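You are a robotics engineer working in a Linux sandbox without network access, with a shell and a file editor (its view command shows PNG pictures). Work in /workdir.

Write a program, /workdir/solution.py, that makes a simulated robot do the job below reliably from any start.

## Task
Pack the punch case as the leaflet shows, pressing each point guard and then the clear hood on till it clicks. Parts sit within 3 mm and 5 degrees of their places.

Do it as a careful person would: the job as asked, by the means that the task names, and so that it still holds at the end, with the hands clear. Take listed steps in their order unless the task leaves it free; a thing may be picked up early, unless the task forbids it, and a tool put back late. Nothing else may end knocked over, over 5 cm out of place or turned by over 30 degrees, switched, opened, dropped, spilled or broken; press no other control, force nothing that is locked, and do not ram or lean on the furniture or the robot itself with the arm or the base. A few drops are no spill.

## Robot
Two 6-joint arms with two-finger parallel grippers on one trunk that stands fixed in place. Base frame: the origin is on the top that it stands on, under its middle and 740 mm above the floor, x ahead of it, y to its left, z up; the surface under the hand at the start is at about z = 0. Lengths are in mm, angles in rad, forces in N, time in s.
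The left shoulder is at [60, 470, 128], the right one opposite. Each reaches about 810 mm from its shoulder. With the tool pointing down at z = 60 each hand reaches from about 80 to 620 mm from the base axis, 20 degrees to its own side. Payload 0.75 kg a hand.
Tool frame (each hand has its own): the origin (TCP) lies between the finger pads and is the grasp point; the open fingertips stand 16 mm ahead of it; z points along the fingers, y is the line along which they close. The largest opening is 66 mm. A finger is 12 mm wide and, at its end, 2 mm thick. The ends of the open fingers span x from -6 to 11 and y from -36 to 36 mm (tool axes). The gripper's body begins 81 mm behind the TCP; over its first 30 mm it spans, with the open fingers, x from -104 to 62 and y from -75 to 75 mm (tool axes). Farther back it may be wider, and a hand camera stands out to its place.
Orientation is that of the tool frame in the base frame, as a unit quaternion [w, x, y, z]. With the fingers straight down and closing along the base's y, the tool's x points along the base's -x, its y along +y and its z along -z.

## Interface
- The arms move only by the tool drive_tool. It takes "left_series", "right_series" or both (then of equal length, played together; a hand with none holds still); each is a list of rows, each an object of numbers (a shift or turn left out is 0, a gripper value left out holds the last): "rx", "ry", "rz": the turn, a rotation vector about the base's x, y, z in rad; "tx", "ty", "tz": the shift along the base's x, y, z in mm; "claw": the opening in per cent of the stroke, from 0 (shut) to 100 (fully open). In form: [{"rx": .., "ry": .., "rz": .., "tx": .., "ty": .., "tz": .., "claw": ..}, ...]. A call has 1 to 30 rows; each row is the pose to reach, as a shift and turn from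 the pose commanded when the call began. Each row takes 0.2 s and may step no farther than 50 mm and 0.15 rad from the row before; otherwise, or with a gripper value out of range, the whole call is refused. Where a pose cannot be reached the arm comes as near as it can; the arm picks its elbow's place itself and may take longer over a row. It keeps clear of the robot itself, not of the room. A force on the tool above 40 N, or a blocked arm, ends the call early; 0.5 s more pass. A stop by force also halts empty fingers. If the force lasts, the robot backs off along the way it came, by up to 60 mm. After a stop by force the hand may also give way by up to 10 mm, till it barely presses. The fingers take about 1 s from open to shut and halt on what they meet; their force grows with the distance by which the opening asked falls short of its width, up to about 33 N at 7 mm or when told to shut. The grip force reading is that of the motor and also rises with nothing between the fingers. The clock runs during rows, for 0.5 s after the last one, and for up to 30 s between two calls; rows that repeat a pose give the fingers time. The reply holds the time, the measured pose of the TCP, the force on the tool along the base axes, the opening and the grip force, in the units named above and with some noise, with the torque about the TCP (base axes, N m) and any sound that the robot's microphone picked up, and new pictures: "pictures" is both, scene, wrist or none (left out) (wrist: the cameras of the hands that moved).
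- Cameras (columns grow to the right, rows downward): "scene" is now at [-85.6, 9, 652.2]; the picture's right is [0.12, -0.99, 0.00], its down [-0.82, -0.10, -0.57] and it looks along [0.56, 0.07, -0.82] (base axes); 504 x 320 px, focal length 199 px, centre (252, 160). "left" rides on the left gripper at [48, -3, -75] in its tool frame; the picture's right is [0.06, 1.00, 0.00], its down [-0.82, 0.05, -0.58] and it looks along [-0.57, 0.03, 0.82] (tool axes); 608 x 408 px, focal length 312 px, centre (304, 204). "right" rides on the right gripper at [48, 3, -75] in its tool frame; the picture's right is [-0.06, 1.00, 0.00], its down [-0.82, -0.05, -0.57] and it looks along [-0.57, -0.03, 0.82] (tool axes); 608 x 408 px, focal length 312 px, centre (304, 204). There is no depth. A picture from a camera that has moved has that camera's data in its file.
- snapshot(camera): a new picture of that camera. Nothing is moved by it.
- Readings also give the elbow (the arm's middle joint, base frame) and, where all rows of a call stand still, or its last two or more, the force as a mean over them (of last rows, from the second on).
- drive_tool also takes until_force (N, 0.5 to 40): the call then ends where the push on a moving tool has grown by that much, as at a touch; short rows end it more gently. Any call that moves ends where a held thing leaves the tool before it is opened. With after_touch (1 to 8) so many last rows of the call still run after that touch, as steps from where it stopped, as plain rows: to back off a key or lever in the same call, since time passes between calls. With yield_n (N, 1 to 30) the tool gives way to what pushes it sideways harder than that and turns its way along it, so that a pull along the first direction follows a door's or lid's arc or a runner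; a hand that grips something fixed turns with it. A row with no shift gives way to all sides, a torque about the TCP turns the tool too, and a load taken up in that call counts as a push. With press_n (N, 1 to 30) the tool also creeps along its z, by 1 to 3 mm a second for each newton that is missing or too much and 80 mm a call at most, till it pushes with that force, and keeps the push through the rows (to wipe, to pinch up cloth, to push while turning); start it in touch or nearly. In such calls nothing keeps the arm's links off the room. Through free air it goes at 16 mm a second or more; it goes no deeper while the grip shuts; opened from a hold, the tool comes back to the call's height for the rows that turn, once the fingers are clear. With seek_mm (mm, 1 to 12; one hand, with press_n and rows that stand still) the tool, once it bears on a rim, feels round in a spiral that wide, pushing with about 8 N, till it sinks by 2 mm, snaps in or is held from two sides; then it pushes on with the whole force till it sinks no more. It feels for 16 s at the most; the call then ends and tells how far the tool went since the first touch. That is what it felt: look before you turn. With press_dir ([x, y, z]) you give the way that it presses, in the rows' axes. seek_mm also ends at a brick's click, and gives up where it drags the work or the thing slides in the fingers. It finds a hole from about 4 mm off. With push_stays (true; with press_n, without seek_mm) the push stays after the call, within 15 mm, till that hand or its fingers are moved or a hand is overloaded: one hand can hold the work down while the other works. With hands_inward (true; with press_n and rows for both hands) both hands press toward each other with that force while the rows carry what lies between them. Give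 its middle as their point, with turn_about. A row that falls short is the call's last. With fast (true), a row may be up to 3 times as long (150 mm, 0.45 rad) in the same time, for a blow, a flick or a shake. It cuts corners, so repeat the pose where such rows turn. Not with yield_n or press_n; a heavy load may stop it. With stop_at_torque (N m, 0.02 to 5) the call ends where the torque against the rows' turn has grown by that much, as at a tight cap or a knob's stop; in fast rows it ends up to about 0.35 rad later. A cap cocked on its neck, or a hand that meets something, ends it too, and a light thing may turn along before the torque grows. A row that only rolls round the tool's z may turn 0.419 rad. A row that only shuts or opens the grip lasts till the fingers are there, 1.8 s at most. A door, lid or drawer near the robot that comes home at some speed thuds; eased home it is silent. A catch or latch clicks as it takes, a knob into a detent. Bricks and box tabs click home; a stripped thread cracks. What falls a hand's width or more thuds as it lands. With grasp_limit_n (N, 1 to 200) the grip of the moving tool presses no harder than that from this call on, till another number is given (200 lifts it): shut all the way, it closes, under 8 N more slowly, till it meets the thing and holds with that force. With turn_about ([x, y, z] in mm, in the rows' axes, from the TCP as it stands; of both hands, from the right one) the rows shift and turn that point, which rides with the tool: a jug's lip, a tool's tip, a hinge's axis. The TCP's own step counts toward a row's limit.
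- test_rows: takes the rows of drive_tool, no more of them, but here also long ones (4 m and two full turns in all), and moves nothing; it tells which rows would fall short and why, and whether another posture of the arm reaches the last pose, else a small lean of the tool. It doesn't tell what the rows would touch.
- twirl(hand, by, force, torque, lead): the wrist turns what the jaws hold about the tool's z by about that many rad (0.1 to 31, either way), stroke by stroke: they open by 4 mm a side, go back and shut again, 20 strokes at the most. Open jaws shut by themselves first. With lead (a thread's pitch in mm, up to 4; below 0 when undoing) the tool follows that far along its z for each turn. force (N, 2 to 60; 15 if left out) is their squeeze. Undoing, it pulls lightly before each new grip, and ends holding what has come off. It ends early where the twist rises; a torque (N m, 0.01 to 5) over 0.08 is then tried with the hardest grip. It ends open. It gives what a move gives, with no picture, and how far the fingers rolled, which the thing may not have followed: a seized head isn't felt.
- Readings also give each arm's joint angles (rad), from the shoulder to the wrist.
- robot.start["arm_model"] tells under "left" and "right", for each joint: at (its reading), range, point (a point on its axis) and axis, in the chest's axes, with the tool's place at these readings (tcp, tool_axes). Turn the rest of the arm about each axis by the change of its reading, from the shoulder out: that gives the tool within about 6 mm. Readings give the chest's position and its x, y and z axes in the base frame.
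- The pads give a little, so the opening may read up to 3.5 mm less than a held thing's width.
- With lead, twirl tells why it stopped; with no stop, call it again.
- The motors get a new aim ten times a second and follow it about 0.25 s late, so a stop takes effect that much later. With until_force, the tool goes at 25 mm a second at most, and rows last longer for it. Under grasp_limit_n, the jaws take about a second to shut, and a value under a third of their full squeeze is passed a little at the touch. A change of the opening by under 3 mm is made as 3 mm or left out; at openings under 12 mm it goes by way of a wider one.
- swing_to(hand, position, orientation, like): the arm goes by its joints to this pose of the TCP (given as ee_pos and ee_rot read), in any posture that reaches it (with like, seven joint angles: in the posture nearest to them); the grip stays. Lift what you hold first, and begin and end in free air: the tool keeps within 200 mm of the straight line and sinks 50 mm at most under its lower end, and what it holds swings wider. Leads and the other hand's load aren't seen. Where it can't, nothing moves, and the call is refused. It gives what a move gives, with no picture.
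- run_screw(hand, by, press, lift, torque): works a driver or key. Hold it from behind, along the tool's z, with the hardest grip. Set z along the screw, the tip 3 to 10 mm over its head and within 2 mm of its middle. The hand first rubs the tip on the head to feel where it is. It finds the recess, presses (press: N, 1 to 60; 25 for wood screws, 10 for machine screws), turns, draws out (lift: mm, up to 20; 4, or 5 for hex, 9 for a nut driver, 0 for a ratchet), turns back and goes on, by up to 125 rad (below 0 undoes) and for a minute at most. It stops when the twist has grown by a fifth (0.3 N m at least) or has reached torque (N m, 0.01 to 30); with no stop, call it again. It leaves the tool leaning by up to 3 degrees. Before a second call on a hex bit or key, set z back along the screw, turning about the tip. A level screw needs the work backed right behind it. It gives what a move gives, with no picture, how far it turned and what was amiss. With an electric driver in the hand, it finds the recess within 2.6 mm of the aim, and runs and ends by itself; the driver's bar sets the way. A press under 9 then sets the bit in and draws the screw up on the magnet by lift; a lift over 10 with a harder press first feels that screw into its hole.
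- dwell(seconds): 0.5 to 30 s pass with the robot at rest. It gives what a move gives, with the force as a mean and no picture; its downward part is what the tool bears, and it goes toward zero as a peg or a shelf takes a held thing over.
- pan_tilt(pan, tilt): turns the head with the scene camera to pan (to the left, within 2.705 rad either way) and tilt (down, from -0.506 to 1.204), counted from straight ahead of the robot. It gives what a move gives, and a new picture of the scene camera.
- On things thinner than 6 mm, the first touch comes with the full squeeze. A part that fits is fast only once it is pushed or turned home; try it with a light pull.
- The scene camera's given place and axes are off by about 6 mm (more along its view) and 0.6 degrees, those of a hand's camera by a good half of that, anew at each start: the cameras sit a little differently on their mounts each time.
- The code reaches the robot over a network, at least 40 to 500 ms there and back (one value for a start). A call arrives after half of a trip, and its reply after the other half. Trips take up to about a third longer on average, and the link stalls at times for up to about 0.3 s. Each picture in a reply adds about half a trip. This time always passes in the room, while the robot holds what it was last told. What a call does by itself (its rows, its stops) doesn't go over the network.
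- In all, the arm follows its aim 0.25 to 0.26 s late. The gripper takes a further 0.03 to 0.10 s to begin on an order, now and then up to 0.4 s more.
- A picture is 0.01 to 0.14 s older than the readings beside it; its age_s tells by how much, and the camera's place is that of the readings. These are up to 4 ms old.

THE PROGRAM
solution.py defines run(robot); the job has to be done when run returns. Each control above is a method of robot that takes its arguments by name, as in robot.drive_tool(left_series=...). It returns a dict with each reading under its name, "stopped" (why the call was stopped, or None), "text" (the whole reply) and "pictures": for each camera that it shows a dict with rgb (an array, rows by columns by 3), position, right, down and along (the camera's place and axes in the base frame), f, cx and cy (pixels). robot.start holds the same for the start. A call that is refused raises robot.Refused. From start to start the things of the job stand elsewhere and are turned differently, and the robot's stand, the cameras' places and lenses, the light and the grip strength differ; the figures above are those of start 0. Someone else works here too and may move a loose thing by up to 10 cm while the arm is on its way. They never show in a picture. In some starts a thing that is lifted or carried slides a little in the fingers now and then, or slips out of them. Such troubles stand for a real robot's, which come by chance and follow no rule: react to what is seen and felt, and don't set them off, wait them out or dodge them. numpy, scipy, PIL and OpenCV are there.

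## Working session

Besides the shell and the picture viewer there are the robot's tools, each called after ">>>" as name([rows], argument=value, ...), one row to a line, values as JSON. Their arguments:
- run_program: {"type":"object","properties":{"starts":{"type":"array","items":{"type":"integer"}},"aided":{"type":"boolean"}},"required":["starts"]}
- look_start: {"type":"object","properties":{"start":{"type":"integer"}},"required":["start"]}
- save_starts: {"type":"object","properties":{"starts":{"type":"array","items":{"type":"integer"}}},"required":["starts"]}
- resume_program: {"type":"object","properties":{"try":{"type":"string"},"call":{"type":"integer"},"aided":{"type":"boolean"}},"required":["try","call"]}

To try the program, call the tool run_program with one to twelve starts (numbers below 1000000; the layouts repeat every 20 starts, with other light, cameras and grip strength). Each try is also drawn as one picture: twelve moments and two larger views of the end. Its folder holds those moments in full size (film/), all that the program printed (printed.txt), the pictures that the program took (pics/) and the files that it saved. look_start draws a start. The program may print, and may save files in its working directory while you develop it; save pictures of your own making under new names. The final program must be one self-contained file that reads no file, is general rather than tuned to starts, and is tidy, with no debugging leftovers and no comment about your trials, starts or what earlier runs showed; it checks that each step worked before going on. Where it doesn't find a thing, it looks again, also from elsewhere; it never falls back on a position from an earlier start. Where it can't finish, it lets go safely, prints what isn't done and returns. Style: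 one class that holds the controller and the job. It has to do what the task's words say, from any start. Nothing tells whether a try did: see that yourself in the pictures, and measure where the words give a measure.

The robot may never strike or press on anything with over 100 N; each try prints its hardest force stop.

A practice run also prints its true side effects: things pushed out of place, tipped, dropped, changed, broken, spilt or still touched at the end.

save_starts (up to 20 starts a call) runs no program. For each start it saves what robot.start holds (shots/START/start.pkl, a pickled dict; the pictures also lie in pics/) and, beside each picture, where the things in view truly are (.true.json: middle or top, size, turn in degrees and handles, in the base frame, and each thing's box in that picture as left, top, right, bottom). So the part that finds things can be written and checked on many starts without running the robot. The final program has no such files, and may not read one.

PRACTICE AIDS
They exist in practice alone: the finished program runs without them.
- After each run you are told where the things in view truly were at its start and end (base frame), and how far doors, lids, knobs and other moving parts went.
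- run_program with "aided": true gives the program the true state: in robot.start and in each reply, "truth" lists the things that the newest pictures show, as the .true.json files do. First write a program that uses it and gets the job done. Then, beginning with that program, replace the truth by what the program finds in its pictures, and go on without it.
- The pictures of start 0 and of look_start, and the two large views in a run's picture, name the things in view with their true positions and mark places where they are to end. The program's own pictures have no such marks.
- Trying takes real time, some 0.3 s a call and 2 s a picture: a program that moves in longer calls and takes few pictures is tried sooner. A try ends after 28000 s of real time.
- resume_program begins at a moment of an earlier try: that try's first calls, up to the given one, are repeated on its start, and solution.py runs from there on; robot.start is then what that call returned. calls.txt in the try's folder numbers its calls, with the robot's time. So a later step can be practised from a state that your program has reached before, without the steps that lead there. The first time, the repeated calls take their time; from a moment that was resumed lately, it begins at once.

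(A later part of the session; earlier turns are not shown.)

```bash
cd /workdir && cat src/f_things.py src/h_grasp.py
```

```text
# ---------------------------------------------------------------- the things

# A thing has a kind, a centre and axes. Its z points the way that is up in the packed case.
# A round kind is made of cylinders: radius, half length, middle along z, rounding, colour.
POINT_HALF, POINT_AT, SHANK_HALF, SHANK_AT = 14.5, 20.5, 19.0, -16.0
SIZES = (("small", "red", 7.0), ("medium", "yellow", 8.5), ("large", "green", 10.0))
PUNCHES = [Bag(name=f"{size} punch", radius=r, half=35.0, grip_at=-7.0, colour=YELLOW,
               pieces=[(r - 3.3, POINT_HALF, POINT_AT, 0.5, YELLOW), (r, SHANK_HALF, SHANK_AT, 1.5, WHITE)])
           for size, _, r in SIZES]
GUARDS = [Bag(name=f"{colour} guard", radius=r, half=11.5, grip_at=1.0, colour=k, pieces=[(r - 0.3, 11.35, 0.0, 1.2, k)])
          for k, (_, colour, r) in enumerate(SIZES)]
CANISTER = Bag(name="canister", radius=11.1, half=24.0, grip_at=11.0, colour=WHITE, pieces=[(11.1, 24.0, 0.0, 0.8, WHITE)])
HOOD = Bag(name="hood", colour=MILKY, half=40.5, grip_at=20.0, size=np.array([25.5, 106.5, 40.5]))
LEAFLET = Bag(name="leaflet", colour=WHITE, size=np.array([0.0, 210.0, 153.0]))


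def new_thing(kind, centre, axes):
    return Bag(kind=kind, centre=np.array(centre, float), axes=axes, support=0.0, facing=False, views=[])


def slot(kind, y, z, entry, steps, free=None, on=None):
    """A place in the case.

    The heights above it are where its part meets the tight fit, through which it is then
    lowered, and where it is clear of everything. A guard's slot is on that of its punch.
    """
    return Bag(kind=kind, centre=np.array([0.0, y, z]), axes=np.eye(3), entry=entry, steps=steps,
               free=free or entry, on=on, snaps=kind is HOOD or on is not None)


SLOTS = ([slot(PUNCHES[k // 2], HOLES[k, 1], 55.0, 22.0, (10, 5)) for k in range(6)]
         + [slot(GUARDS[k // 2], HOLES[k, 1], 82.5, 19.0, (6, 1.5), on=k) for k in range(6)]
         + [slot(CANISTER, HOLES[6, 1], 44.0, 22.0, (7, 1)), slot(HOOD, 0.0, 60.5, 22.0, (10, 6, 3, 1), free=76.0)])
LAST = len(SLOTS) - 1


def lies(thing):
    return abs(thing.axes[2, 2]) < 0.5


def lengthwise(hood):
    """The yaw of a level frame whose y runs along the hood, to the left."""
    along = hood.axes[:, 1] * np.sign(hood.axes[1, 1])
    return np.arctan2(-along[0], along[1])


def rest_spread(thing):
    """How unsure the pose of a resting thing is: one that lies flat can only turn and slide."""
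    flat = abs(thing.axes[2, 2]) > 0.998 or abs(thing.axes[2, 2]) < 0.05
    return spread_of([0.4, 0.4, 5], [2, 2, 0.6]) if flat else spread_of(5, 2)


def skin(thing):
    return thing.centre + skin_of(thing.kind) @ thing.axes.T


def top_of(thing):
    return skin(thing)[:, 2].max()


def solids_of(thing):
    if thing.kind is HOOD:
        return [box(thing.centre, HOOD.size, thing.axes)]
    if thing.kind is LEAFLET:
        return [box(thing.centre + 19 * thing.axes[:, 0], LEAFLET.size + [20, 2, 4], thing.axes)]
    return [box(thing.centre + at * thing.axes[:, 2], [radius, half + 1.5 * (thing.kind in PUNCHES)], thing.axes)
            for radius, half, at, _, _ in thing.kind.pieces]


def skin_of(kind):
    """A few points spread over a thing's surface, in its own axes."""
    if kind is HOOD:
        return np.stack(grid((-1, 1), (-1, -0.4, 0.4, 1), (-1, 1)), -1) * HOOD.size
    along, around = grid(np.array([-1, 0, 1]) * kind.half, np.arange(8) * np.pi / 4)
    return np.where(along > 0, kind.pieces[0][0], kind.radius)[:, None] * heading(around) + along[:, None] * UP


def held_balls(kind, centre, axes):
    """Balls that cover a thing at this pose in the tool's frame."""
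    if kind is HOOD:
        middles, radius = np.stack(grid((-16, 16), np.linspace(-97, 97, 9), (-31, 0, 31)), -1), 11.0
    else:
        middles, radius = np.linspace(-1, 1, 5)[:, None] * (kind.half - 0.8 * kind.radius) * UP, kind.radius + 1
    return np.c_[centre + middles @ axes.T, np.full(len(middles), radius)]


def ground(points, fixtures=FIXTURES):
    """The height of what lies under these points."""
    height = np.zeros(points.shape[:-1])
    for solid in fixtures:
        over = (np.abs(points - solid.centre)[..., :2] < solid.half[:2]).all(-1)
        height = np.maximum(height, over * (solid.centre[2] + solid.half[2]))
    return height


# A cylinder's outline: which end each point is on (0 for a side), and where along that stretch.
OUTLINE_END = np.repeat([0, 0, -1, 1], 8)
OUTLINE_SIDE = np.repeat([-1, 1, 0, 0], 8)
OUTLINE_SHARE = np.tile(np.linspace(-0.86, 0.86, 8), 4)


def cylinder_outline(eye, centre, axis, radius, half, rim):
    """Points round the outlines of cylinders as the eye sees them, their normals, and which count."""
    along = ((eye - centre) * axis).sum(-1, keepdims=True)
    aside = eye - centre - along * axis
    graze = np.arccos(np.minimum(radius / (norm(aside)[..., None] + 1e-9), 1))
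    face_shows = OUTLINE_END * along > half
    around = np.where(face_shows, np.pi - (np.pi - graze) * OUTLINE_SHARE, graze * OUTLINE_SHARE)
    around = np.where(OUTLINE_END == 0, graze * OUTLINE_SIDE, around)[..., None]
    centre, axis, aside = centre[..., None, :], axis[..., None, :], unit(aside)[..., None, :]
    radial = np.cos(around) * aside + np.sin(around) * cross(axis, aside)
    offsets = np.where(OUTLINE_END == 0, OUTLINE_SHARE, OUTLINE_END)[:, None] * (half - rim) * axis + (radius - rim) * radial
    normals = unit(cross(np.where(OUTLINE_END[:, None] == 0, axis, cross(axis, radial)), centre + offsets - eye))
    normals *= np.sign((normals * offsets).sum(-1, keepdims=True))
    return centre + offsets + rim * normals, normals, face_shows | (graze > 0.6)


def box_edges(size, step):
    """Points along the edges of a box, with the outward directions of the two faces that meet there."""
    rows = []
    for i, j, k in ((0, 1, 2), (1, 2, 0), (2, 0, 1)):
        count = int(2 * size[k] / step)
        for a, b, t in zip(*grid((-1, 1), (-1, 1), (np.arange(count) * 2 + 1) / max(count, 1) - 1)):
            one, two = a * np.eye(3)[i], b * np.eye(3)[j]
            rows.append([(one + two + t * np.eye(3)[k]) * size, one, two])
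    return np.moveaxis(np.array(rows), 1, 0)


HOOD.edges = box_edges(HOOD.size, 9)
LEAFLET.edges = box_edges(LEAFLET.size, 12)
LEAFLET.edges = LEAFLET.edges[:, (LEAFLET.edges[0, :, 2] < 0) & (LEAFLET.edges[1:, :, 0].sum(0) < 0)]


def outline(kind, centre, axes, eye):
    """Points on the outline of things of one kind, their normals, which count, and the colour inside."""
    if kind in (HOOD, LEAFLET):
        points, one, two = (edges @ back(axes) for edges in kind.edges)
        points = points + centre[..., None, :]
        normals = unit(cross(cross(one, two), points - eye))
        if kind is LEAFLET:
            upper, outward = np.ones(points.shape[:-1], bool), one + two + axes[..., None, :, 0]
        else:
            upper = np.maximum(one[..., 2], two[..., 2]) > 0.72
            outward = one * (one[..., 2:] < 0.72) + two * (two[..., 2:] < 0.72)
        normals *= np.sign((normals * outward).sum(-1, keepdims=True))
        shows = [((eye - points) * face).sum(-1) > 0 for face in (one, two)]
        colours = np.where(upper.reshape(-1, upper.shape[-1])[0] & (kind is HOOD), MILKY, WHITE)
        return points, normals, upper | (shows[0] != shows[1]), colours
    found = []
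    for radius, half, at, rim, colour in kind.pieces:
        points, normals, counts = cylinder_outline(eye, centre + at * axes[..., 2], axes[..., 2], radius, half, rim)
        found.append((points, normals, counts & (OUTLINE_END * at >= 0), np.full(len(OUTLINE_END), colour)))
    return [np.concatenate(some, axis) for some, axis in zip(zip(*found), (-2, -2, -1, 0))]


def steps_in(inner, outer, colours):
    """How much the picture falls off from inner to outer colours, on the outline of these colours."""
    fall = inner - outer
    return np.where(colours == WHITE, norm(fall) / 1.7, (fall * TINTS[colours]).sum(-1))


def evidence(kind, centres, axes, views):
    """For each of many poses of a thing, how many points of its outline stand out, and how many could."""
    total, count = 0.0, 0
    for view in views:
        points, normals, counts, colours = outline(kind, centres, axes, view.at)
        width = max(1.6, 1.5 * depth(view, np.mean(centres, 0)) / view.f)
        pixels = [project(view, points + way * width * normals) for way in (-1, 1)]
        inner, outer = (balanced(view, some) for some in pixels)
        score = np.clip(steps_in(inner, outer, colours) / np.where(colours < WHITE, 0.22, 0.1), -1, 1)
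        score *= np.where(colours == kind.colour, shares(inner)[..., kind.colour], 0.4)
        counts = counts & in_sight(view, pixels[0]) & in_sight(view, pixels[1])
        counts &= sample(view.rings, (pixels[0] + pixels[1]) / 2) < 128
        total, count = total + (score * counts).sum(-1), count + counts.sum(-1)
    return total, count


def likeness(kind, centres, axes, views):
    total, count = evidence(kind, centres, axes, views)
    return total / (count + 8)


def cover(kind, centres, axes, views):
    """For each of many poses of a part, how much more of its colour than of others its first piece covers."""
    radius, half, at, rim, colour = kind.pieces[0]
    middles, total = centres + at * axes[..., 2], 0.0
    for view in views:
        middle = project(view, middles)[:, None]
        spokes = project(view, cylinder_outline(view.at, middles, axes[..., 2], radius, half, rim)[0]) - middle
        spokes = np.take_along_axis(spokes, np.arctan2(spokes[..., 1], spokes[..., 0]).argsort(1)[..., None], 1)
        chords = np.roll(spokes, 1, 1) - np.roll(spokes, -1, 1)
        areas = (chords[..., 0] * spokes[..., 1] - chords[..., 1] * spokes[..., 0]) / 4
        rgb = view.rgb * view.arm.gain
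        light = np.clip(rgb.max(-1) / 0.3, 0.2, 1)
        votes = (2 * shares(rgb / np.maximum(light, 0.4)[..., None])[..., colour] - 1) * light * (view.clear > 250)
        votes = np.mean([sample(np.float32(votes), middle + np.sqrt(k / 8) * spokes) for k in (1, 3, 5, 7)], 0)
        total = total + (votes * areas).sum(1) * (depth(view, middles.mean(0)) / view.f) ** 2
    return total / (4 * radius * half)


def fit_pose(thing, views, spread, reaches, blockers):
    """Fits a thing's pose to its outlines, given the covariance of its turn and place.

    Its support becomes the share of the outline that is found where it belongs.
    """
    centre0, axes0, prior = thing.centre, thing.axes, np.linalg.inv(spread)
    thing.support, thing.sought, thing.spread = 0.0, 0, spread
    for reach in reaches:
        rows = [np.zeros((0, 12))]
        for view in views:
            points, normals, counts, colours = outline(thing.kind, thing.centre, thing.axes, view.at)
            counts = counts & visible(view, points, blockers)
            points, normals, colours = points[counts], normals[counts], colours[counts]
            pixel = depth(view, points)[:, None] / view.f
            span = np.ceil(max(reach * view.f / norm(thing.centre - view.at), 2))
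            offsets = np.arange(-span - 1, span + 1.01, 0.5)
            lines = project(view, points[:, None] + normals[:, None] * (offsets * pixel)[..., None])
            rgb = balanced(view, lines)
            response = steps_in(rgb[:, :-4], rgb[:, 4:], colours[:, None])
            shift, height = peaks(response * (1 - 0.4 * (offsets[2:-2] / span) ** 2), offsets[2:-2])
            found = np.clip(height / np.where(colours < WHITE, 0.06, 0.03) - 0.4, 0, 1)
            if thing.kind.colour < WHITE:
                beyond = balanced(view, project(view, points + normals * np.maximum(3.5, 3 * pixel)))
                found *= 1 - 0.7 * shares(beyond)[:, thing.kind.colour] * (colours < WHITE)
            edges = points + normals * shift[:, None] * pixel
            plain = in_sight(view, lines).all(1) & (sample(view.rings, project(view, edges)) < 128)
            rows.append(np.c_[edges, points, normals, pixel, found, colours][plain])
        rows = np.vstack(rows)
        if len(rows) < 8:
            return thing
        edges, normals, pixel, found = rows[:, :3], rows[:, 6:9], rows[:, 9], rows[:, 10]
        local, noise = (rows[:, 3:6] - thing.centre) @ thing.axes, np.hypot(0.5 * pixel, 0.25)
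        trust = found * np.where(rows[:, 11] == thing.kind.colour, 1, 0.3)
        for _ in range(4):
            levers = local @ thing.axes.T
            miss = ((edges - thing.centre - levers) * normals).sum(1)
            slope = np.c_[cross(levers, normals), normals]
            width = np.maximum(noise, 0.3 * reach)
            weight = 0.25 * trust / (width ** 2 + miss ** 2)
            thing.spread = np.linalg.inv(slope.T * weight @ slope + prior)
            away = np.r_[turn_of(thing.axes @ axes0.T), thing.centre - centre0]
            step = thing.spread @ (slope.T * weight @ miss - prior @ away)
            thing.axes, thing.centre = turn(step[:3]) @ thing.axes, thing.centre + step[3:]
        thing.support, thing.sought = (found * np.exp(-0.5 * (miss / (1.5 * noise)) ** 2)).sum() / (len(rows) + 4), len(rows)
    return thing


def spread_of(turns, shifts, axes=np.eye(3)):
    """A covariance from the doubts in turn (degrees) about, and shift along, each of these axes."""
    both = np.kron(np.eye(2), axes)
    return both @ np.diag(np.r_[np.ones(3) * turns * DEG, np.ones(3) * shifts] ** 2) @ both.T


def hollowness(guard, views, blockers):
    """How clearly a bore shows in a guard's lower end and in its upper end.

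    Also gives for each end how well the pictures show it; 1 is well enough.
    """
    kind, ring = guard.kind, heading(np.arange(24) * np.pi / 12) @ guard.axes.T
    shifts = np.stack(grid(*[np.arange(-1.5, 1.6, 0.5)] * 2), -1)[:, None] @ guard.axes[:, :2].T
    bore, shown = np.zeros(2), np.zeros(2)
    for end, way in enumerate((-1, 1)):
        middle = guard.centre + way * kind.half * guard.axes[:, 2]
        for view in views:
            facing = way * unit(view.at - middle) @ guard.axes[:, 2]
            if facing > 0.3 and visible(view, middle + (kind.radius - 2) * ring, blockers).mean() > 0.85:
                rings = np.array([middle + shifts + (kind.radius - inset) * ring for inset in (4.4, 2.3)])
                inner, rim = np.maximum(balanced(view, project(view, rings)) @ (TINTS[kind.colour] + 0.5), 0) + 0.04
                weight = (facing * kind.radius * view.f / norm(view.at - middle) / 7) ** 2
                bore[end] += weight * np.percentile(np.log(rim / inner), 12, axis=1).max()
                shown[end] += weight
    return bore / np.maximum(shown, 1e-6), shown


# ---------------------------------------------------------------- ways to hold a thing

PAD_MIDDLE, GAPE = 4.0, 11.0
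FINGERTIP = np.array([PAD_MIDDLE, 0.0, 16.0])


def holds_of(kind):
    """Families of poses of a thing in the tool's frame, each with the width between the pads."""
    def family(width, axes, deep, grip_at, worth, roll_step):
        return Bag(centre=np.c_[0 * deep + PAD_MIDDLE, 0 * deep, deep] - grip_at * axes[..., 2], axes=axes,
                   width=width, worth=worth - 0.5 * (deep - 7), rolls=np.arange(0, 360, roll_step) * DEG)

    if kind is HOOD:
        lean = np.array([0, 12, 24, 36, -12, -24, -36]) * DEG
        return [family(2 * HOOD.size[0], rot_y(np.pi - lean) @ rot_z(np.pi / 2), np.full(7, 7.0), HOOD.grip_at, 0, 180)]
    leans, depths = np.array([0, 12, 24, 33, 41, 49, 57, 66, 78, 90, 114, 123, 131, 139]) * DEG, np.array([7, 9.5, 11.5])
    lean, deep = grid(np.r_[leans, -leans[1:]], depths)
    families = [family(2 * kind.radius, rot_y(np.pi - lean), deep, kind.grip_at, 0, 10)]
    if 2 * kind.half + GAPE < STROKE:
        way, deep = grid((-1, 1), depths)
        families.append(family(2 * kind.half, rot_x(way * np.pi / 2), deep, 0.0, -2, 10))
    return families


def tool_for(centre, axes, hold_centre, hold_axes):
    """The tool's pose that gives a thing this pose when it is held in this way."""
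    tool = axes @ back(hold_axes)
    return centre - apply(tool, hold_centre), tool


def way_out(axes):
    """The steepest way up on which open fingers pass what lies between them."""
    return unit(UP - axes[..., 1] * axes[..., 2:, 1])


def stances(arm, pose, holds, solids, slack=0.0, chance=lambda shape: 0.0):
    """For each hold the worth of the best way to have the thing at this pose, and its axes in that way."""
    rolled = pose.axes @ rot_z(holds.rolls)
    tcp, axes = tool_for(pose.centre, rolled, holds.centre[:, None], holds.axes[:, None])
    q, balls = joints_for(arm, tcp, axes), np.vstack([finger_balls(holds.width + GAPE), GRIPPER])
    balls[:, 3] += np.maximum(-balls[:, 2], 0) / 35 - slack
    joints = joint_room(q) + 0.03 * slack
    able = (joints > 0) & (np.abs(axes[..., 2, 1]) < 0.55 + 0.03 * slack)
    able[able] = clearance(true_arm(arm, q[able]), balls, FLOORS, 1.0) > 0.7
    room = np.full(able.shape, 10.0)
    for rise in (0, 22, 50):
        higher = joints_for(arm, tcp + rise * way_out(axes), axes)
        joints = np.minimum(joints, joint_room(higher) + 0.03 * slack)
        able &= joints > 0
        room[able] = np.minimum(room[able], clearance(true_arm(arm, higher[able]), balls, off_floor(solids), 10.0))
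        able &= room > 1
    tilt = angle(axes[..., 2], -UP) / (45 * DEG)
    worth = 6 * np.log(np.maximum(room, 1)) + 12 * np.minimum(joints, 0.35) - 3 * tilt ** 2 - 8 * np.abs(axes[..., 2, 1])
    worth = np.where(able, worth - 0.3 * np.abs(q[..., 5]) + chance(able.shape), -np.inf)
    return Bag(arm=arm, holds=holds, worth=worth.max(1), axes=rolled[worth.argmax(1)])


def best_move(here, there):
    """The best way to take a thing, given the stances where it is and where it is to go; or None."""
    moves = []
    for a, b in zip(here, there):
        worth = a.worth + b.worth + a.holds.worth
        k = worth.argmax()
        if worth[k] > -np.inf:
            moves.append(Bag(worth=worth[k], arm=a.arm, axes=a.axes[k],
                             hold=Bag(centre=a.holds.centre[k], axes=a.holds.axes[k], width=a.holds.width)))
    return max(moves, key=lambda move: move.worth, default=None)


def lowest_pose(place):
    """The pose at which a thing is let go at a place."""
    return Bag(centre=place.centre + getattr(place, "steps", [0])[-1] * UP, axes=place.axes)


# The hood on its side is too wide for one hand. Each hand presses the corner of one pad on an end of
# it, near the face that is to be on top, and it swings round under its own weight as they lift it.
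# Friction holds it short of hanging straight, so the hands then roll on a little.
SQUEEZE, PIVOT_INSET = 9.5, 10.0
HOOD_BALANCE, RISE = np.array([0.0, 0.0, 8.0]), np.eye(6)[2]
STANDING_SPOTS = np.stack(grid((-85.0, 82.0, 100.0, 116.0), (-40.0, 0.0, 40.0), [0.0]), -1)
PINCHES = [Bag(roll=roll, lean=lean, skew=skew, twist=twist, tip=tip) for roll, lean, skew, twist, tip in
           np.transpose(grid((22, 12), (35, 43), (20, 32, -20), (-90, 90), (0, -7, 7, -14, 14, -22))) * DEG]


def swing_of(hood, top, spot=None):
    """How the hood comes to rest with this face up, on a spot or where it is.

    Gives the pivot's way as legs of rows (place, yaw, share of the swing, share of the hands' roll), and the hood's axes by rows.
    """
    pivot = HOOD_BALANCE + top * (np.abs(top) @ HOOD.size - PIVOT_INSET - top @ HOOD_BALANCE)
    start, yaw, reach = hood.centre + hood.axes @ pivot, lengthwise(hood), norm((HOOD.size + np.abs(pivot))[::2])
    square = rot_z(-yaw) @ hood.axes
    swing = turn_of(align(square @ top, UP))
    roll = np.sign(swing[1]) / 2
    end = np.r_[start[:2], 0, yaw, 1, roll] if spot is None else np.r_[spot, 0, 1, roll]
    end[2] = ground(end[:3]) + 2 * np.abs(top) @ HOOD.size - PIVOT_INSET
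    high = max(ground(start), ground(end[:3])) + reach + 12
    corners = np.array([[*start, yaw, 0, -roll], [*start[:2], high, yaw, 1, -roll], [*end[:2], high, *end[3:]], end])
    legs = [np.linspace(a, b, int(norm((b - a) / [6, 6, 4, 0.03, 1, 0.1])) + 3) for a, b in zip(corners, corners[1:])]
    return Bag(pivot=pivot, legs=legs, axes=lambda rows: rot_z(rows[..., 3]) @ turn(rows[..., 4:5] * swing) @ square)


def pinch_pose(hand, pinch, rows, out=0.0):
    """Poses of a tool whose outer pad is on, or so far off, the hood's end along these rows; and the pad's corner."""
    s, level = SIDE[hand], rot_z(rows[..., 3])
    axes = rot_y(pinch.tip) @ tool_axes(s * (np.pi / 2 - pinch.skew), pinch.lean) @ rot_z(s * pinch.twist)
    corner = FINGERTIP + np.sign(s * axes[1]) * [4.5, -STROKE / 2, 0]
    axes = level @ rot_y(pinch.roll * rows[..., 5]) @ axes
    return rows[..., :3] - s * (HOOD.size[1] + out) * level[..., 1] - axes @ corner, axes, corner


def swings_free(pinch, swing):
    """True if the hood, as it swings, misses all of the hand but the finger that holds it."""
    rows = np.vstack(swing.legs[:2])[::2]
    tcp, axes, corner = pinch_pose("left", pinch, rows)
    balls = np.vstack([finger_balls(STROKE), GRIPPER])
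    balls = balls[norm(balls[:, :3] - corner) > 30]
    local = (tcp[:, None] + balls[:, :3] @ back(axes) - rows[:, None, :3]) @ swing.axes(rows) + swing.pivot
    return (gap_to(box(np.zeros(3), HOOD.size), local) - balls[:, 3]).min() > 4
```

```bash
cd /workdir && cat src/m_motion.py src/n_look.py
```

```text
# ---------------------------------------------------------------- the controller and the job

SAFE_HEIGHT, PATIENCE = 110.0, 6
PECKS = np.vstack([size * heading(np.array(ways) * DEG)[:, :2] for size, ways in
                   ((0, (0, 0)), (1.4, (0, 180, 60, 240, 120, 300)), (2.6, (0, 180, 90, 270, 45, 225, 135, 315)))])
PARKED = np.array([0.5, -0.83, 2.0, 0.0, 1.9, 0.0])


class Stuck(Exception):
    """The step in hand cannot go on as planned."""


class Lost(Stuck):
    """A thing is not where it was thought to be."""


class Packer:
    """Drives both arms, keeps track of what lies where, and packs the case."""

    def __init__(self, robot):
        self.robot, self.troubles = robot, (Stuck, robot.Refused, np.linalg.LinAlgError, ValueError)
        self.random = np.random.default_rng(0)
        self.reply, self.trouble = robot.start, None
        self.world = Bag(origin=np.zeros(3), axes=np.eye(3))
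        self.arms = [self.new_arm(hand) for hand in HANDS]
        self.leaflet, self.hood, self.loose, self.packed = None, None, [], {}
        self.views, self.clicks, self.done, self.setbacks = [], 0, set(), 0

    def new_arm(self, hand):
        start = self.robot.start
        q, lens = read_joints(hand, start), new_view(start["pictures"][hand])
        a = forward(hand, q)
        return Bag(hand=hand, world=self.world, q=q, aim=q, aim_known=False, sag=np.zeros(6), way=np.zeros(6),
                   friction=FRICTION.copy(), opening=start[hand + "_opening"], held=None, hold=None,
                   gain=np.ones(3, np.float32), board_colours=[],
                   lens=lens, lens_at=(lens.at - a.tcp) @ a.axes, lens_axes=a.axes.T @ lens.axes,
                   fit=np.zeros(18), spread=np.diag(CALIBRATION_SPREAD ** 2), sights=[])

    def other(self, arm):
        return self.arms[arm is self.arms[0]]

    # ------------------------------------------------------------ moving

    def note(self, reply):
        """Takes in the readings of a reply."""
        for arm in self.arms:
            arm.q, arm.opening = read_joints(arm.hand, reply), reply[arm.hand + "_opening"]
        self.reply = reply
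        self.clicks += any(sound in str(reply.get("heard")) for sound in ("snap", "click"))

    def drive(self, aims, opening=None, pictures=None):
        """Plays rows of joint aims, given as (arm, rows) pairs. False if the call was stopped."""
        aims = in_short_steps(aims)
        done, count = 0, len(aims[0][1])
        while done < count:
            series, size = {}, 30
            for arm, rows in aims:
                now, then = forward(arm.hand, arm.aim), forward(arm.hand, rows[done:done + 30])
                series[arm.hand] = np.c_[then.tcp - now.tcp, turn_of(then.axes @ now.axes.T)]
                size = min(size, np.r_[norm(series[arm.hand][:, 3:]) > 2.0, True].argmax())
            options = {"pictures": pictures} if pictures and done + size == count else {}
            claw = {} if opening is None else {"claw": float(np.clip(100 * opening / STROKE, 0, 100))}
            for hand, rows in series.items():
                options[hand + "_series"] = [dict(zip(("tx", "ty", "tz", "rx", "ry", "rz"), row), **claw)
                                             for row in rows[:size].tolist()]
            self.note(self.robot.drive_tool(**options))
            done += size
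            self.trouble = self.reply["stopped"] or ("out of reach" in self.reply["text"] and "the arm falls short")
            for arm, rows in aims:
                arm.aim = arm.q if self.trouble else rows[done - 1]
                arm.aim_known &= not self.trouble
            if self.trouble:
                return False
        return True

    def leads(self, arm, path):
        """Aims that lead each joint along the path against its friction, then let it rest."""
        steps, way = np.diff(np.vstack([arm.q, path]), axis=0), np.zeros((len(path) + 1, 6))
        for i, step in enumerate(steps):
            way[i + 1] = np.where(np.abs(step) > 2e-5, np.sign(step), way[i])
        path = np.vstack([arm.q, path, [path[-1]] * 3])
        lead = np.vstack([way[1], way[1:], way[-1], way[-1], np.zeros(6)]) * arm.friction
        return path + droop(arm.hand, path) + arm.sag + lead, way[-1]

    def follow(self, arm, path, free=True, **options):
        """Takes the joints along a path. In free air the miss at its end teaches the next move."""
        path = np.atleast_2d(path)
        (aims, way), far = self.leads(arm, path), np.abs(path[-1] - arm.q).max() > 0.15
        if not self.drive([(arm, aims)], **options):
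            raise Stuck(self.trouble)
        if free and np.abs(path[-1] - arm.q).max() > 0.06:
            arm.aim_known = False
        if free:
            miss = np.clip(path[-1] - arm.q, -0.02, 0.02)
            arm.sag = np.clip(arm.sag + (0.8 if far else 0.6) * miss, -0.04, 0.04)
            turned = (way * arm.way < 0) & (not far)
            arm.friction = np.clip(arm.friction + 0.2 * miss * way * turned, 0.6 * FRICTION, 1.6 * FRICTION)
        arm.way = np.where(way != 0, way, arm.way)

    def grip(self, arm, opening, **options):
        """Moves the fingers alone."""
        if not self.drive([(arm, np.array([arm.aim] * 3))], opening, **options):
            raise Stuck(self.trouble)

    def straight(self, arm, tcp, axes, step=6.0, start=None):
        """Joint rows that take the tool on a straight line."""
        now = true_arm(arm, arm.q if start is None else start)
        twist = turn_of(axes @ now.axes.T)
        count = int(max(norm(tcp - now.tcp) / step, norm(twist) / (0.01 * step))) + 1
        share = np.arange(1, count + 1)[:, None] / count
        return joints_for(arm, now.tcp + (tcp - now.tcp) * share, turn(twist * share) @ now.axes)

    def slide(self, arm, tcp, axes, step=6.0, **options):
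        path = self.straight(arm, tcp, axes, step)
        if joint_room(path).min() < -0.08 or np.abs(np.diff(np.vstack([arm.q, path]), axis=0)).max() > 0.3:
            raise Stuck("out of reach")
        self.follow(arm, path, **options)

    def slope(self, arm, q, point):
        """How a point that rides with the tool shifts, and how the tool turns, with each joint."""
        shift, twist = np.split(jacobian(arm.hand, q + arm.fit[:6]).T, 2, axis=1)
        shift, twist = shift @ self.world.axes, twist @ self.world.axes
        return np.c_[shift + cross(twist, true_arm(arm, q).axes @ point), twist].T

    def push(self, arm, q, point, force):
        """How far the aims must lead the joints for a point on the tool to push with this force."""
        return force @ self.slope(arm, q, point)[:3] / STIFFNESS

    def settle(self, arm, tcp, axes, point=np.zeros(3), level=0.5, height=1.0, tilt=1.2 * DEG, tries=8):
        """Nudges a point that rides with the tool to where it would be in this pose of the tool."""
        weight, sag = 1 / np.array([level, level, height, tilt, tilt, tilt]), arm.sag
        for attempt in range(tries + 1):
            now = true_arm(arm, arm.q)
            miss = np.r_[tcp + (axes - now.axes) @ point - now.tcp, turn_of(axes @ now.axes.T)] * weight
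            worst = max(norm(miss[:2]), abs(miss[2]), norm(miss[3:]))
            if worst < 1 + 0.08 * attempt or attempt == tries:
                return worst
            slope = self.slope(arm, arm.q, point)
            if norm(slope[:3] @ (arm.sag - sag)) > 9 or norm(miss / weight * [1, 1, 1, 80, 80, 80]) > 30:
                arm.sag = sag
                raise Stuck("the hand is held off its place")
            goal = arm.q + best_nudge(slope * weight[:, None], miss, SCATTER)
            count = int(np.abs(goal - arm.q).max() / 0.02) + 1
            self.follow(arm, np.linspace(arm.q, goal, count + 1)[1:])

    # ------------------------------------------------------------ keeping clear

    def scenery(self, *without):
        """All solids but the arms, what they hold, and these things."""
        without += tuple(arm.held for arm in self.arms)
        things = [self.leaflet, self.hood, *self.loose, *self.packed.values()]
        solids = FIXTURES + robot_stand(self.world) + ([] if self.leaflet else [BACK_OF_TABLE])
        return solids + [solid for thing in things if thing and not any(thing is other for other in without)
                         for solid in solids_of(thing)]

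    def solids(self, arm, *without):
        """All that this arm has to keep clear of."""
        other = self.other(arm)
        solids = self.scenery(*without) + out_of_bounds(self.world) + arm_solids(true_arm(other, other.q), other.opening)
        return solids + (solids_of(self.in_hand(other)) if other.held else [])

    def in_hand(self, arm):
        """The held thing, at the pose that the arm now gives it."""
        now = true_arm(arm, arm.q)
        arm.held.centre, arm.held.axes = now.tcp + now.axes @ arm.hold.centre, now.axes @ arm.hold.axes
        return arm.held

    def balls(self, arm, opening=None):
        """The balls that cover the hand and what it holds."""
        balls = [finger_balls(arm.opening if opening is None else opening), GRIPPER]
        return np.vstack(balls + ([held_balls(arm.held.kind, arm.hold.centre, arm.hold.axes)] if arm.held else []))

    def room(self, arm, q, balls=None, solids=None):
        """The arm's clearance at each of these joint angles; far below zero where it can't go."""
        q = np.atleast_2d(q)
        least, able = np.full(len(q), -99.0), joint_room(q) > -0.08
        if able.any():
            least[able] = clearance(true_arm(arm, q[able]), self.balls(arm) if balls is None else balls,
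                                    self.solids(arm) if solids is None else solids)
        return least

    def route(self, arm, goal, margin, opening=None, search=False):
        """Corners of a path in joint space that keeps the margin, except close to its ends; or None."""
        balls, solids = self.balls(arm, max(arm.opening, opening or 0)), self.solids(arm)
        ends = np.array([arm.q, goal])
        tips, end_room = true_arm(arm, ends).tcp, self.room(arm, ends, balls, solids)

        def raised(q, height):
            return q - np.eye(6)[1] * height / max(norm((forward(arm.hand, q).tcp - shoulder(arm.hand))[:2]), 250)

        def tucked(q):
            return np.r_[q[0], -0.5, 1.6, 0.5 * q[3], 1.5, q[5]]

        def shortfall(corners):
            path = np.vstack([np.linspace(a, b, int(np.abs(b - a).max() / 0.05) + 3)
                              for a, b in zip(corners, corners[1:])])
            away = norm(true_arm(arm, path).tcp[:, None] - tips)
            need = np.minimum(margin, (np.minimum(end_room, margin) - 1.5 + 0.25 * away).min(1))
            return (need - self.room(arm, path, balls, solids)).max()

        centres, radii = arm_balls(true_arm(arm, ends), balls)
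        below = (SAFE_HEIGHT - (centres[..., 2] - radii).min(1)) * (norm(tips[1] - tips[0]) > 70)
        vias = [[raised(q, height) for q, height in zip(ends, below) if height > 10], []]
        vias += [[raised(q, height) for q in some] for height in (45, 100, 170) for some in (ends[:1], ends[1:], ends)]
        for height in (0, 60):
            vias += [[raised(arm.q, height), *some, raised(goal, height)]
                     for some in ([tucked((arm.q + goal) / 2)], [tucked(arm.q), tucked(goal)])]
        best = (0.5 * margin, None)
        for via in vias:
            best = min(best, (shortfall([arm.q, *via, goal]), [*via, goal]), key=lambda pair: pair[0])
            if best[0] <= 0:
                break
        if search and not best[1]:
            return detour(arm.q, goal, lambda *corners: shortfall(corners) < 0.2 * margin, self.random)
        return best[1]

    def travel(self, arm, goal, margin=16.0, opening=None, pictures=None, corners=None):
        """Goes to the joint angles round everything, sending an idle other arm home if it is in the way."""
        corners, other = corners or self.route(arm, goal, margin, opening), self.other(arm)
        if not corners:
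            home = not other.held and self.route(other, PARKED, 16, search=True)
            if home:
                self.travel(other, PARKED, corners=home)
            corners = self.route(arm, goal, margin, opening, search=True)
        if not corners:
            raise Stuck("no way there")
        path = np.vstack([paced(arm.hand, a, b) for a, b in zip([arm.q] + corners, corners)])
        self.follow(arm, path, opening=opening, pictures=pictures if arm.aim_known else None)
        if not arm.aim_known:
            self.renew_aim(arm)
            self.follow(arm, goal, pictures=pictures)

    def renew_aim(self, arm):
        """Gives the arm an absolute aim, from which the rows of later calls count."""
        a = forward(arm.hand, arm.aim)
        x, y, z, w = Rotation.from_matrix(a.axes).as_quat().tolist()
        try:
            self.note(self.robot.swing_to(hand=arm.hand, position=a.tcp.tolist(), orientation=[w, x, y, z],
                                          like=np.insert(arm.aim, 2, 0).tolist()))
            arm.aim_known, arm.sag = not self.reply["stopped"], np.zeros(6)
        except self.robot.Refused:
            pass

    def park(self, arm):
        """Sends the arm home unless it holds something."""
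        if not arm.held and np.abs(arm.q - PARKED).max() > 0.1:
            self.travel(arm, PARKED)

    # ------------------------------------------------------------ looking

    def find_world(self):
        """Parks both arms and finds the board with the scene camera."""
        for arm in self.arms:
            self.follow(arm, paced(arm.hand, arm.q, PARKED), opening=STROKE)
            self.renew_aim(arm)
        for pan, tilt in ((0, 1.05), (0.25, 0.9), (-0.25, 0.9), (0, 1.2)):
            world = locate_world(new_view(self.robot.pan_tilt(pan=pan, tilt=tilt)["pictures"]["scene"]))
            if world:
                self.world.origin, self.world.axes = world.origin, world.axes
                return
        raise Stuck("the board is not to be seen")

    def view_from(self, arm):
        """The hand's picture in the last reply, located in the world."""
        view, other = new_view(self.reply["pictures"][arm.hand]), self.other(arm)
        view.arm, view.q, view.opening = arm, arm.q, arm.opening
        view.clear = finger_mask(arm, arm.opening)
        view.blockers = robot_stand(self.world) + arm_solids(true_arm(other, other.q), other.opening)
        things = [self.hood, *self.packed.values(), *(self.in_hand(some) for some in self.arms if some.held)]
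        view.screens = [solid for thing in filter(None, things) for solid in solids_of(thing)]
        sight = sight_of(arm, view)
        view.rings, view.located = ring_mask(view), sight is not None
        if sight:
            arm.sights.append(sight)
            recalibrate(arm)
            colour = board_colour(view)
            if colour is not None:
                arm.board_colours.append(colour)
                arm.gain = np.float32(BOARD_COLOUR / np.median(arm.board_colours, 0))
        return view

    def picture(self, arm):
        self.grip(arm, None, pictures="wrist")
        return self.view_from(arm)

    def lookouts(self, arm, targets, distances, margin):
        """Postures, with their camera poses, from which the hand's camera has one of the targets in view."""
        pick, count = self.random.uniform, 12000
        axes = tool_axes(pick(-np.pi, np.pi, count), pick(-1.1, 0.9, count))
        sights = axes @ rot_y(-pick(0.35, 0.85, count))
        at = targets[self.random.integers(len(targets), size=count)] - pick(*distances, count)[:, None] * sights[..., 2]
        q = joints_for(arm, at - axes @ arm.lens_at, axes)
        able = np.flatnonzero(joint_room(q) > 0.05)
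        able = able[self.room(arm, q[able], self.balls(arm, STROKE)) > margin][:300]
        clear = finger_mask(arm, STROKE)
        return q[able], [Bag(**{**vars(arm.lens), "at": a, "axes": b, "clear": clear})
                         for a, b in zip(at[able], axes[able] @ arm.lens_axes)]

    def look_from(self, arm, q, corners=None):
        self.travel(arm, q, 22, STROKE, "wrist", corners)
        return self.view_from(arm)

    def vantages(self, arm, thing, points, distances, merit, margin):
        """Postures from which the camera shows these points of a thing, with the worth of each."""
        q, lenses = self.lookouts(arm, points.mean(0)[None], distances, margin)
        if not lenses:
            return []
        eyes = np.array([lens.at for lens in lenses])
        hidden = np.any([hides(solid, eyes[:, None], points) for solid in self.solids(arm, thing)], 0)
        shown = (np.array([in_sight(lens, project(lens, points)) for lens in lenses]) & ~hidden).mean(1)
        anchors = np.array([min(in_sight(lens, project(lens, FIXED_EDGES[0][::4])).sum() / 30, 1) for lens in lenses])
        worth = shown ** 2 * merit(unit(eyes - thing.centre)) * 200 / norm(eyes - thing.centre)
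        worth *= (1 + 0.3 * anchors) / (1 + 0.06 * np.abs(q - arm.q).max(1))
        return [(worth[k], arm, q[k]) for k in np.argsort(-worth)[:4]]

    def look_at(self, arms, thing, distances, merit, margin=22, points=None):
        """A picture of the thing, from the direction of most merit that one of these arms can get to; or None."""
        points = skin(thing) if points is None else points
        options = [option for arm in arms for option in self.vantages(arm, thing, points, distances, merit, margin)]
        for search in (False, True):
            for worth, arm, q in sorted(options, key=lambda option: -option[0])[:2 if search else None]:
                corners = worth > 0.01 and self.route(arm, q, 22, STROKE, search)
                if corners:
                    return self.look_from(arm, q, corners)
        return None

    def look_round(self, thing, views):
        """Adds a picture of the thing from a new side. The hood shows best from high up, against the board."""
        distances, steep = ((230, 340), 3) if thing.kind is HOOD else ((160, 260), 0)
        views += filter(None, [self.look_at(self.arms, thing, distances, lambda ways: (1.3 * ways[:, 2]) ** steep
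                                            * norm(ways[:, :2]) * (0.1 + freshness(ways, thing.centre, views)))])

    def survey(self, arm, count):
        """Takes pictures of the arm's side of the table, each from where it adds the most."""
        cells = np.stack(grid(np.arange(-280, 200, 30.0), np.arange(-440, 441, 30.0), [15.0]), -1)
        worth = np.where(gap_to(BOARD, cells) < 100, 1.0, 0.4) * (cells[:, 1] * SIDE[arm.hand] < 60)
        pick = self.random.uniform
        targets = np.c_[pick(-170, 170, 1500), -SIDE[arm.hand] * pick(-20, 360, 1500), np.full(1500, 15)]
        q, lenses = self.lookouts(arm, targets, (250, 330), 38)
        axes, screens = np.array([lens.axes for lens in lenses]), solids_of(self.hood) if self.hood else []

        def shown(view):
            return visible(view, cells, screens) * np.clip((330 / norm(cells - view.at)) ** 3, 0, 1)

        shows = np.array([shown(lens) for lens in lenses])
        anchored = np.array([visible(lens, HOLES).sum() >= 5 and visible(lens, FIXED_EDGES[0]).sum() > 300 for lens in lenses])
        for _ in range(count):
            score = shows @ (worth * 0.45 ** sum((shown(view) for view in self.views), np.zeros(len(cells))))
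            for view in self.views:
                score *= np.clip(norm(turn_of(axes @ view.axes.T)) / 0.9, 0.1 if view.arm is arm else 1, 1)
            score *= np.where(anchored | (len(arm.sights) >= 5), 1, 0.01) / (1 + 0.08 * np.abs(q - arm.q).max(1))
            self.views.append(self.look_from(arm, q[score.argmax()]))
        if len(arm.sights) < 4:
            raise Stuck(f"the {arm.hand} hand's camera does not find the board")
        views = [view for view in self.views if view.arm is arm]
        for view in views:
            view.clear = finger_mask(arm, view.opening)
        if len(arm.sights) <= len(views):
            arm.sights = list(filter(None, (sight_of(arm, view) for view in views)))
            recalibrate(arm)
```

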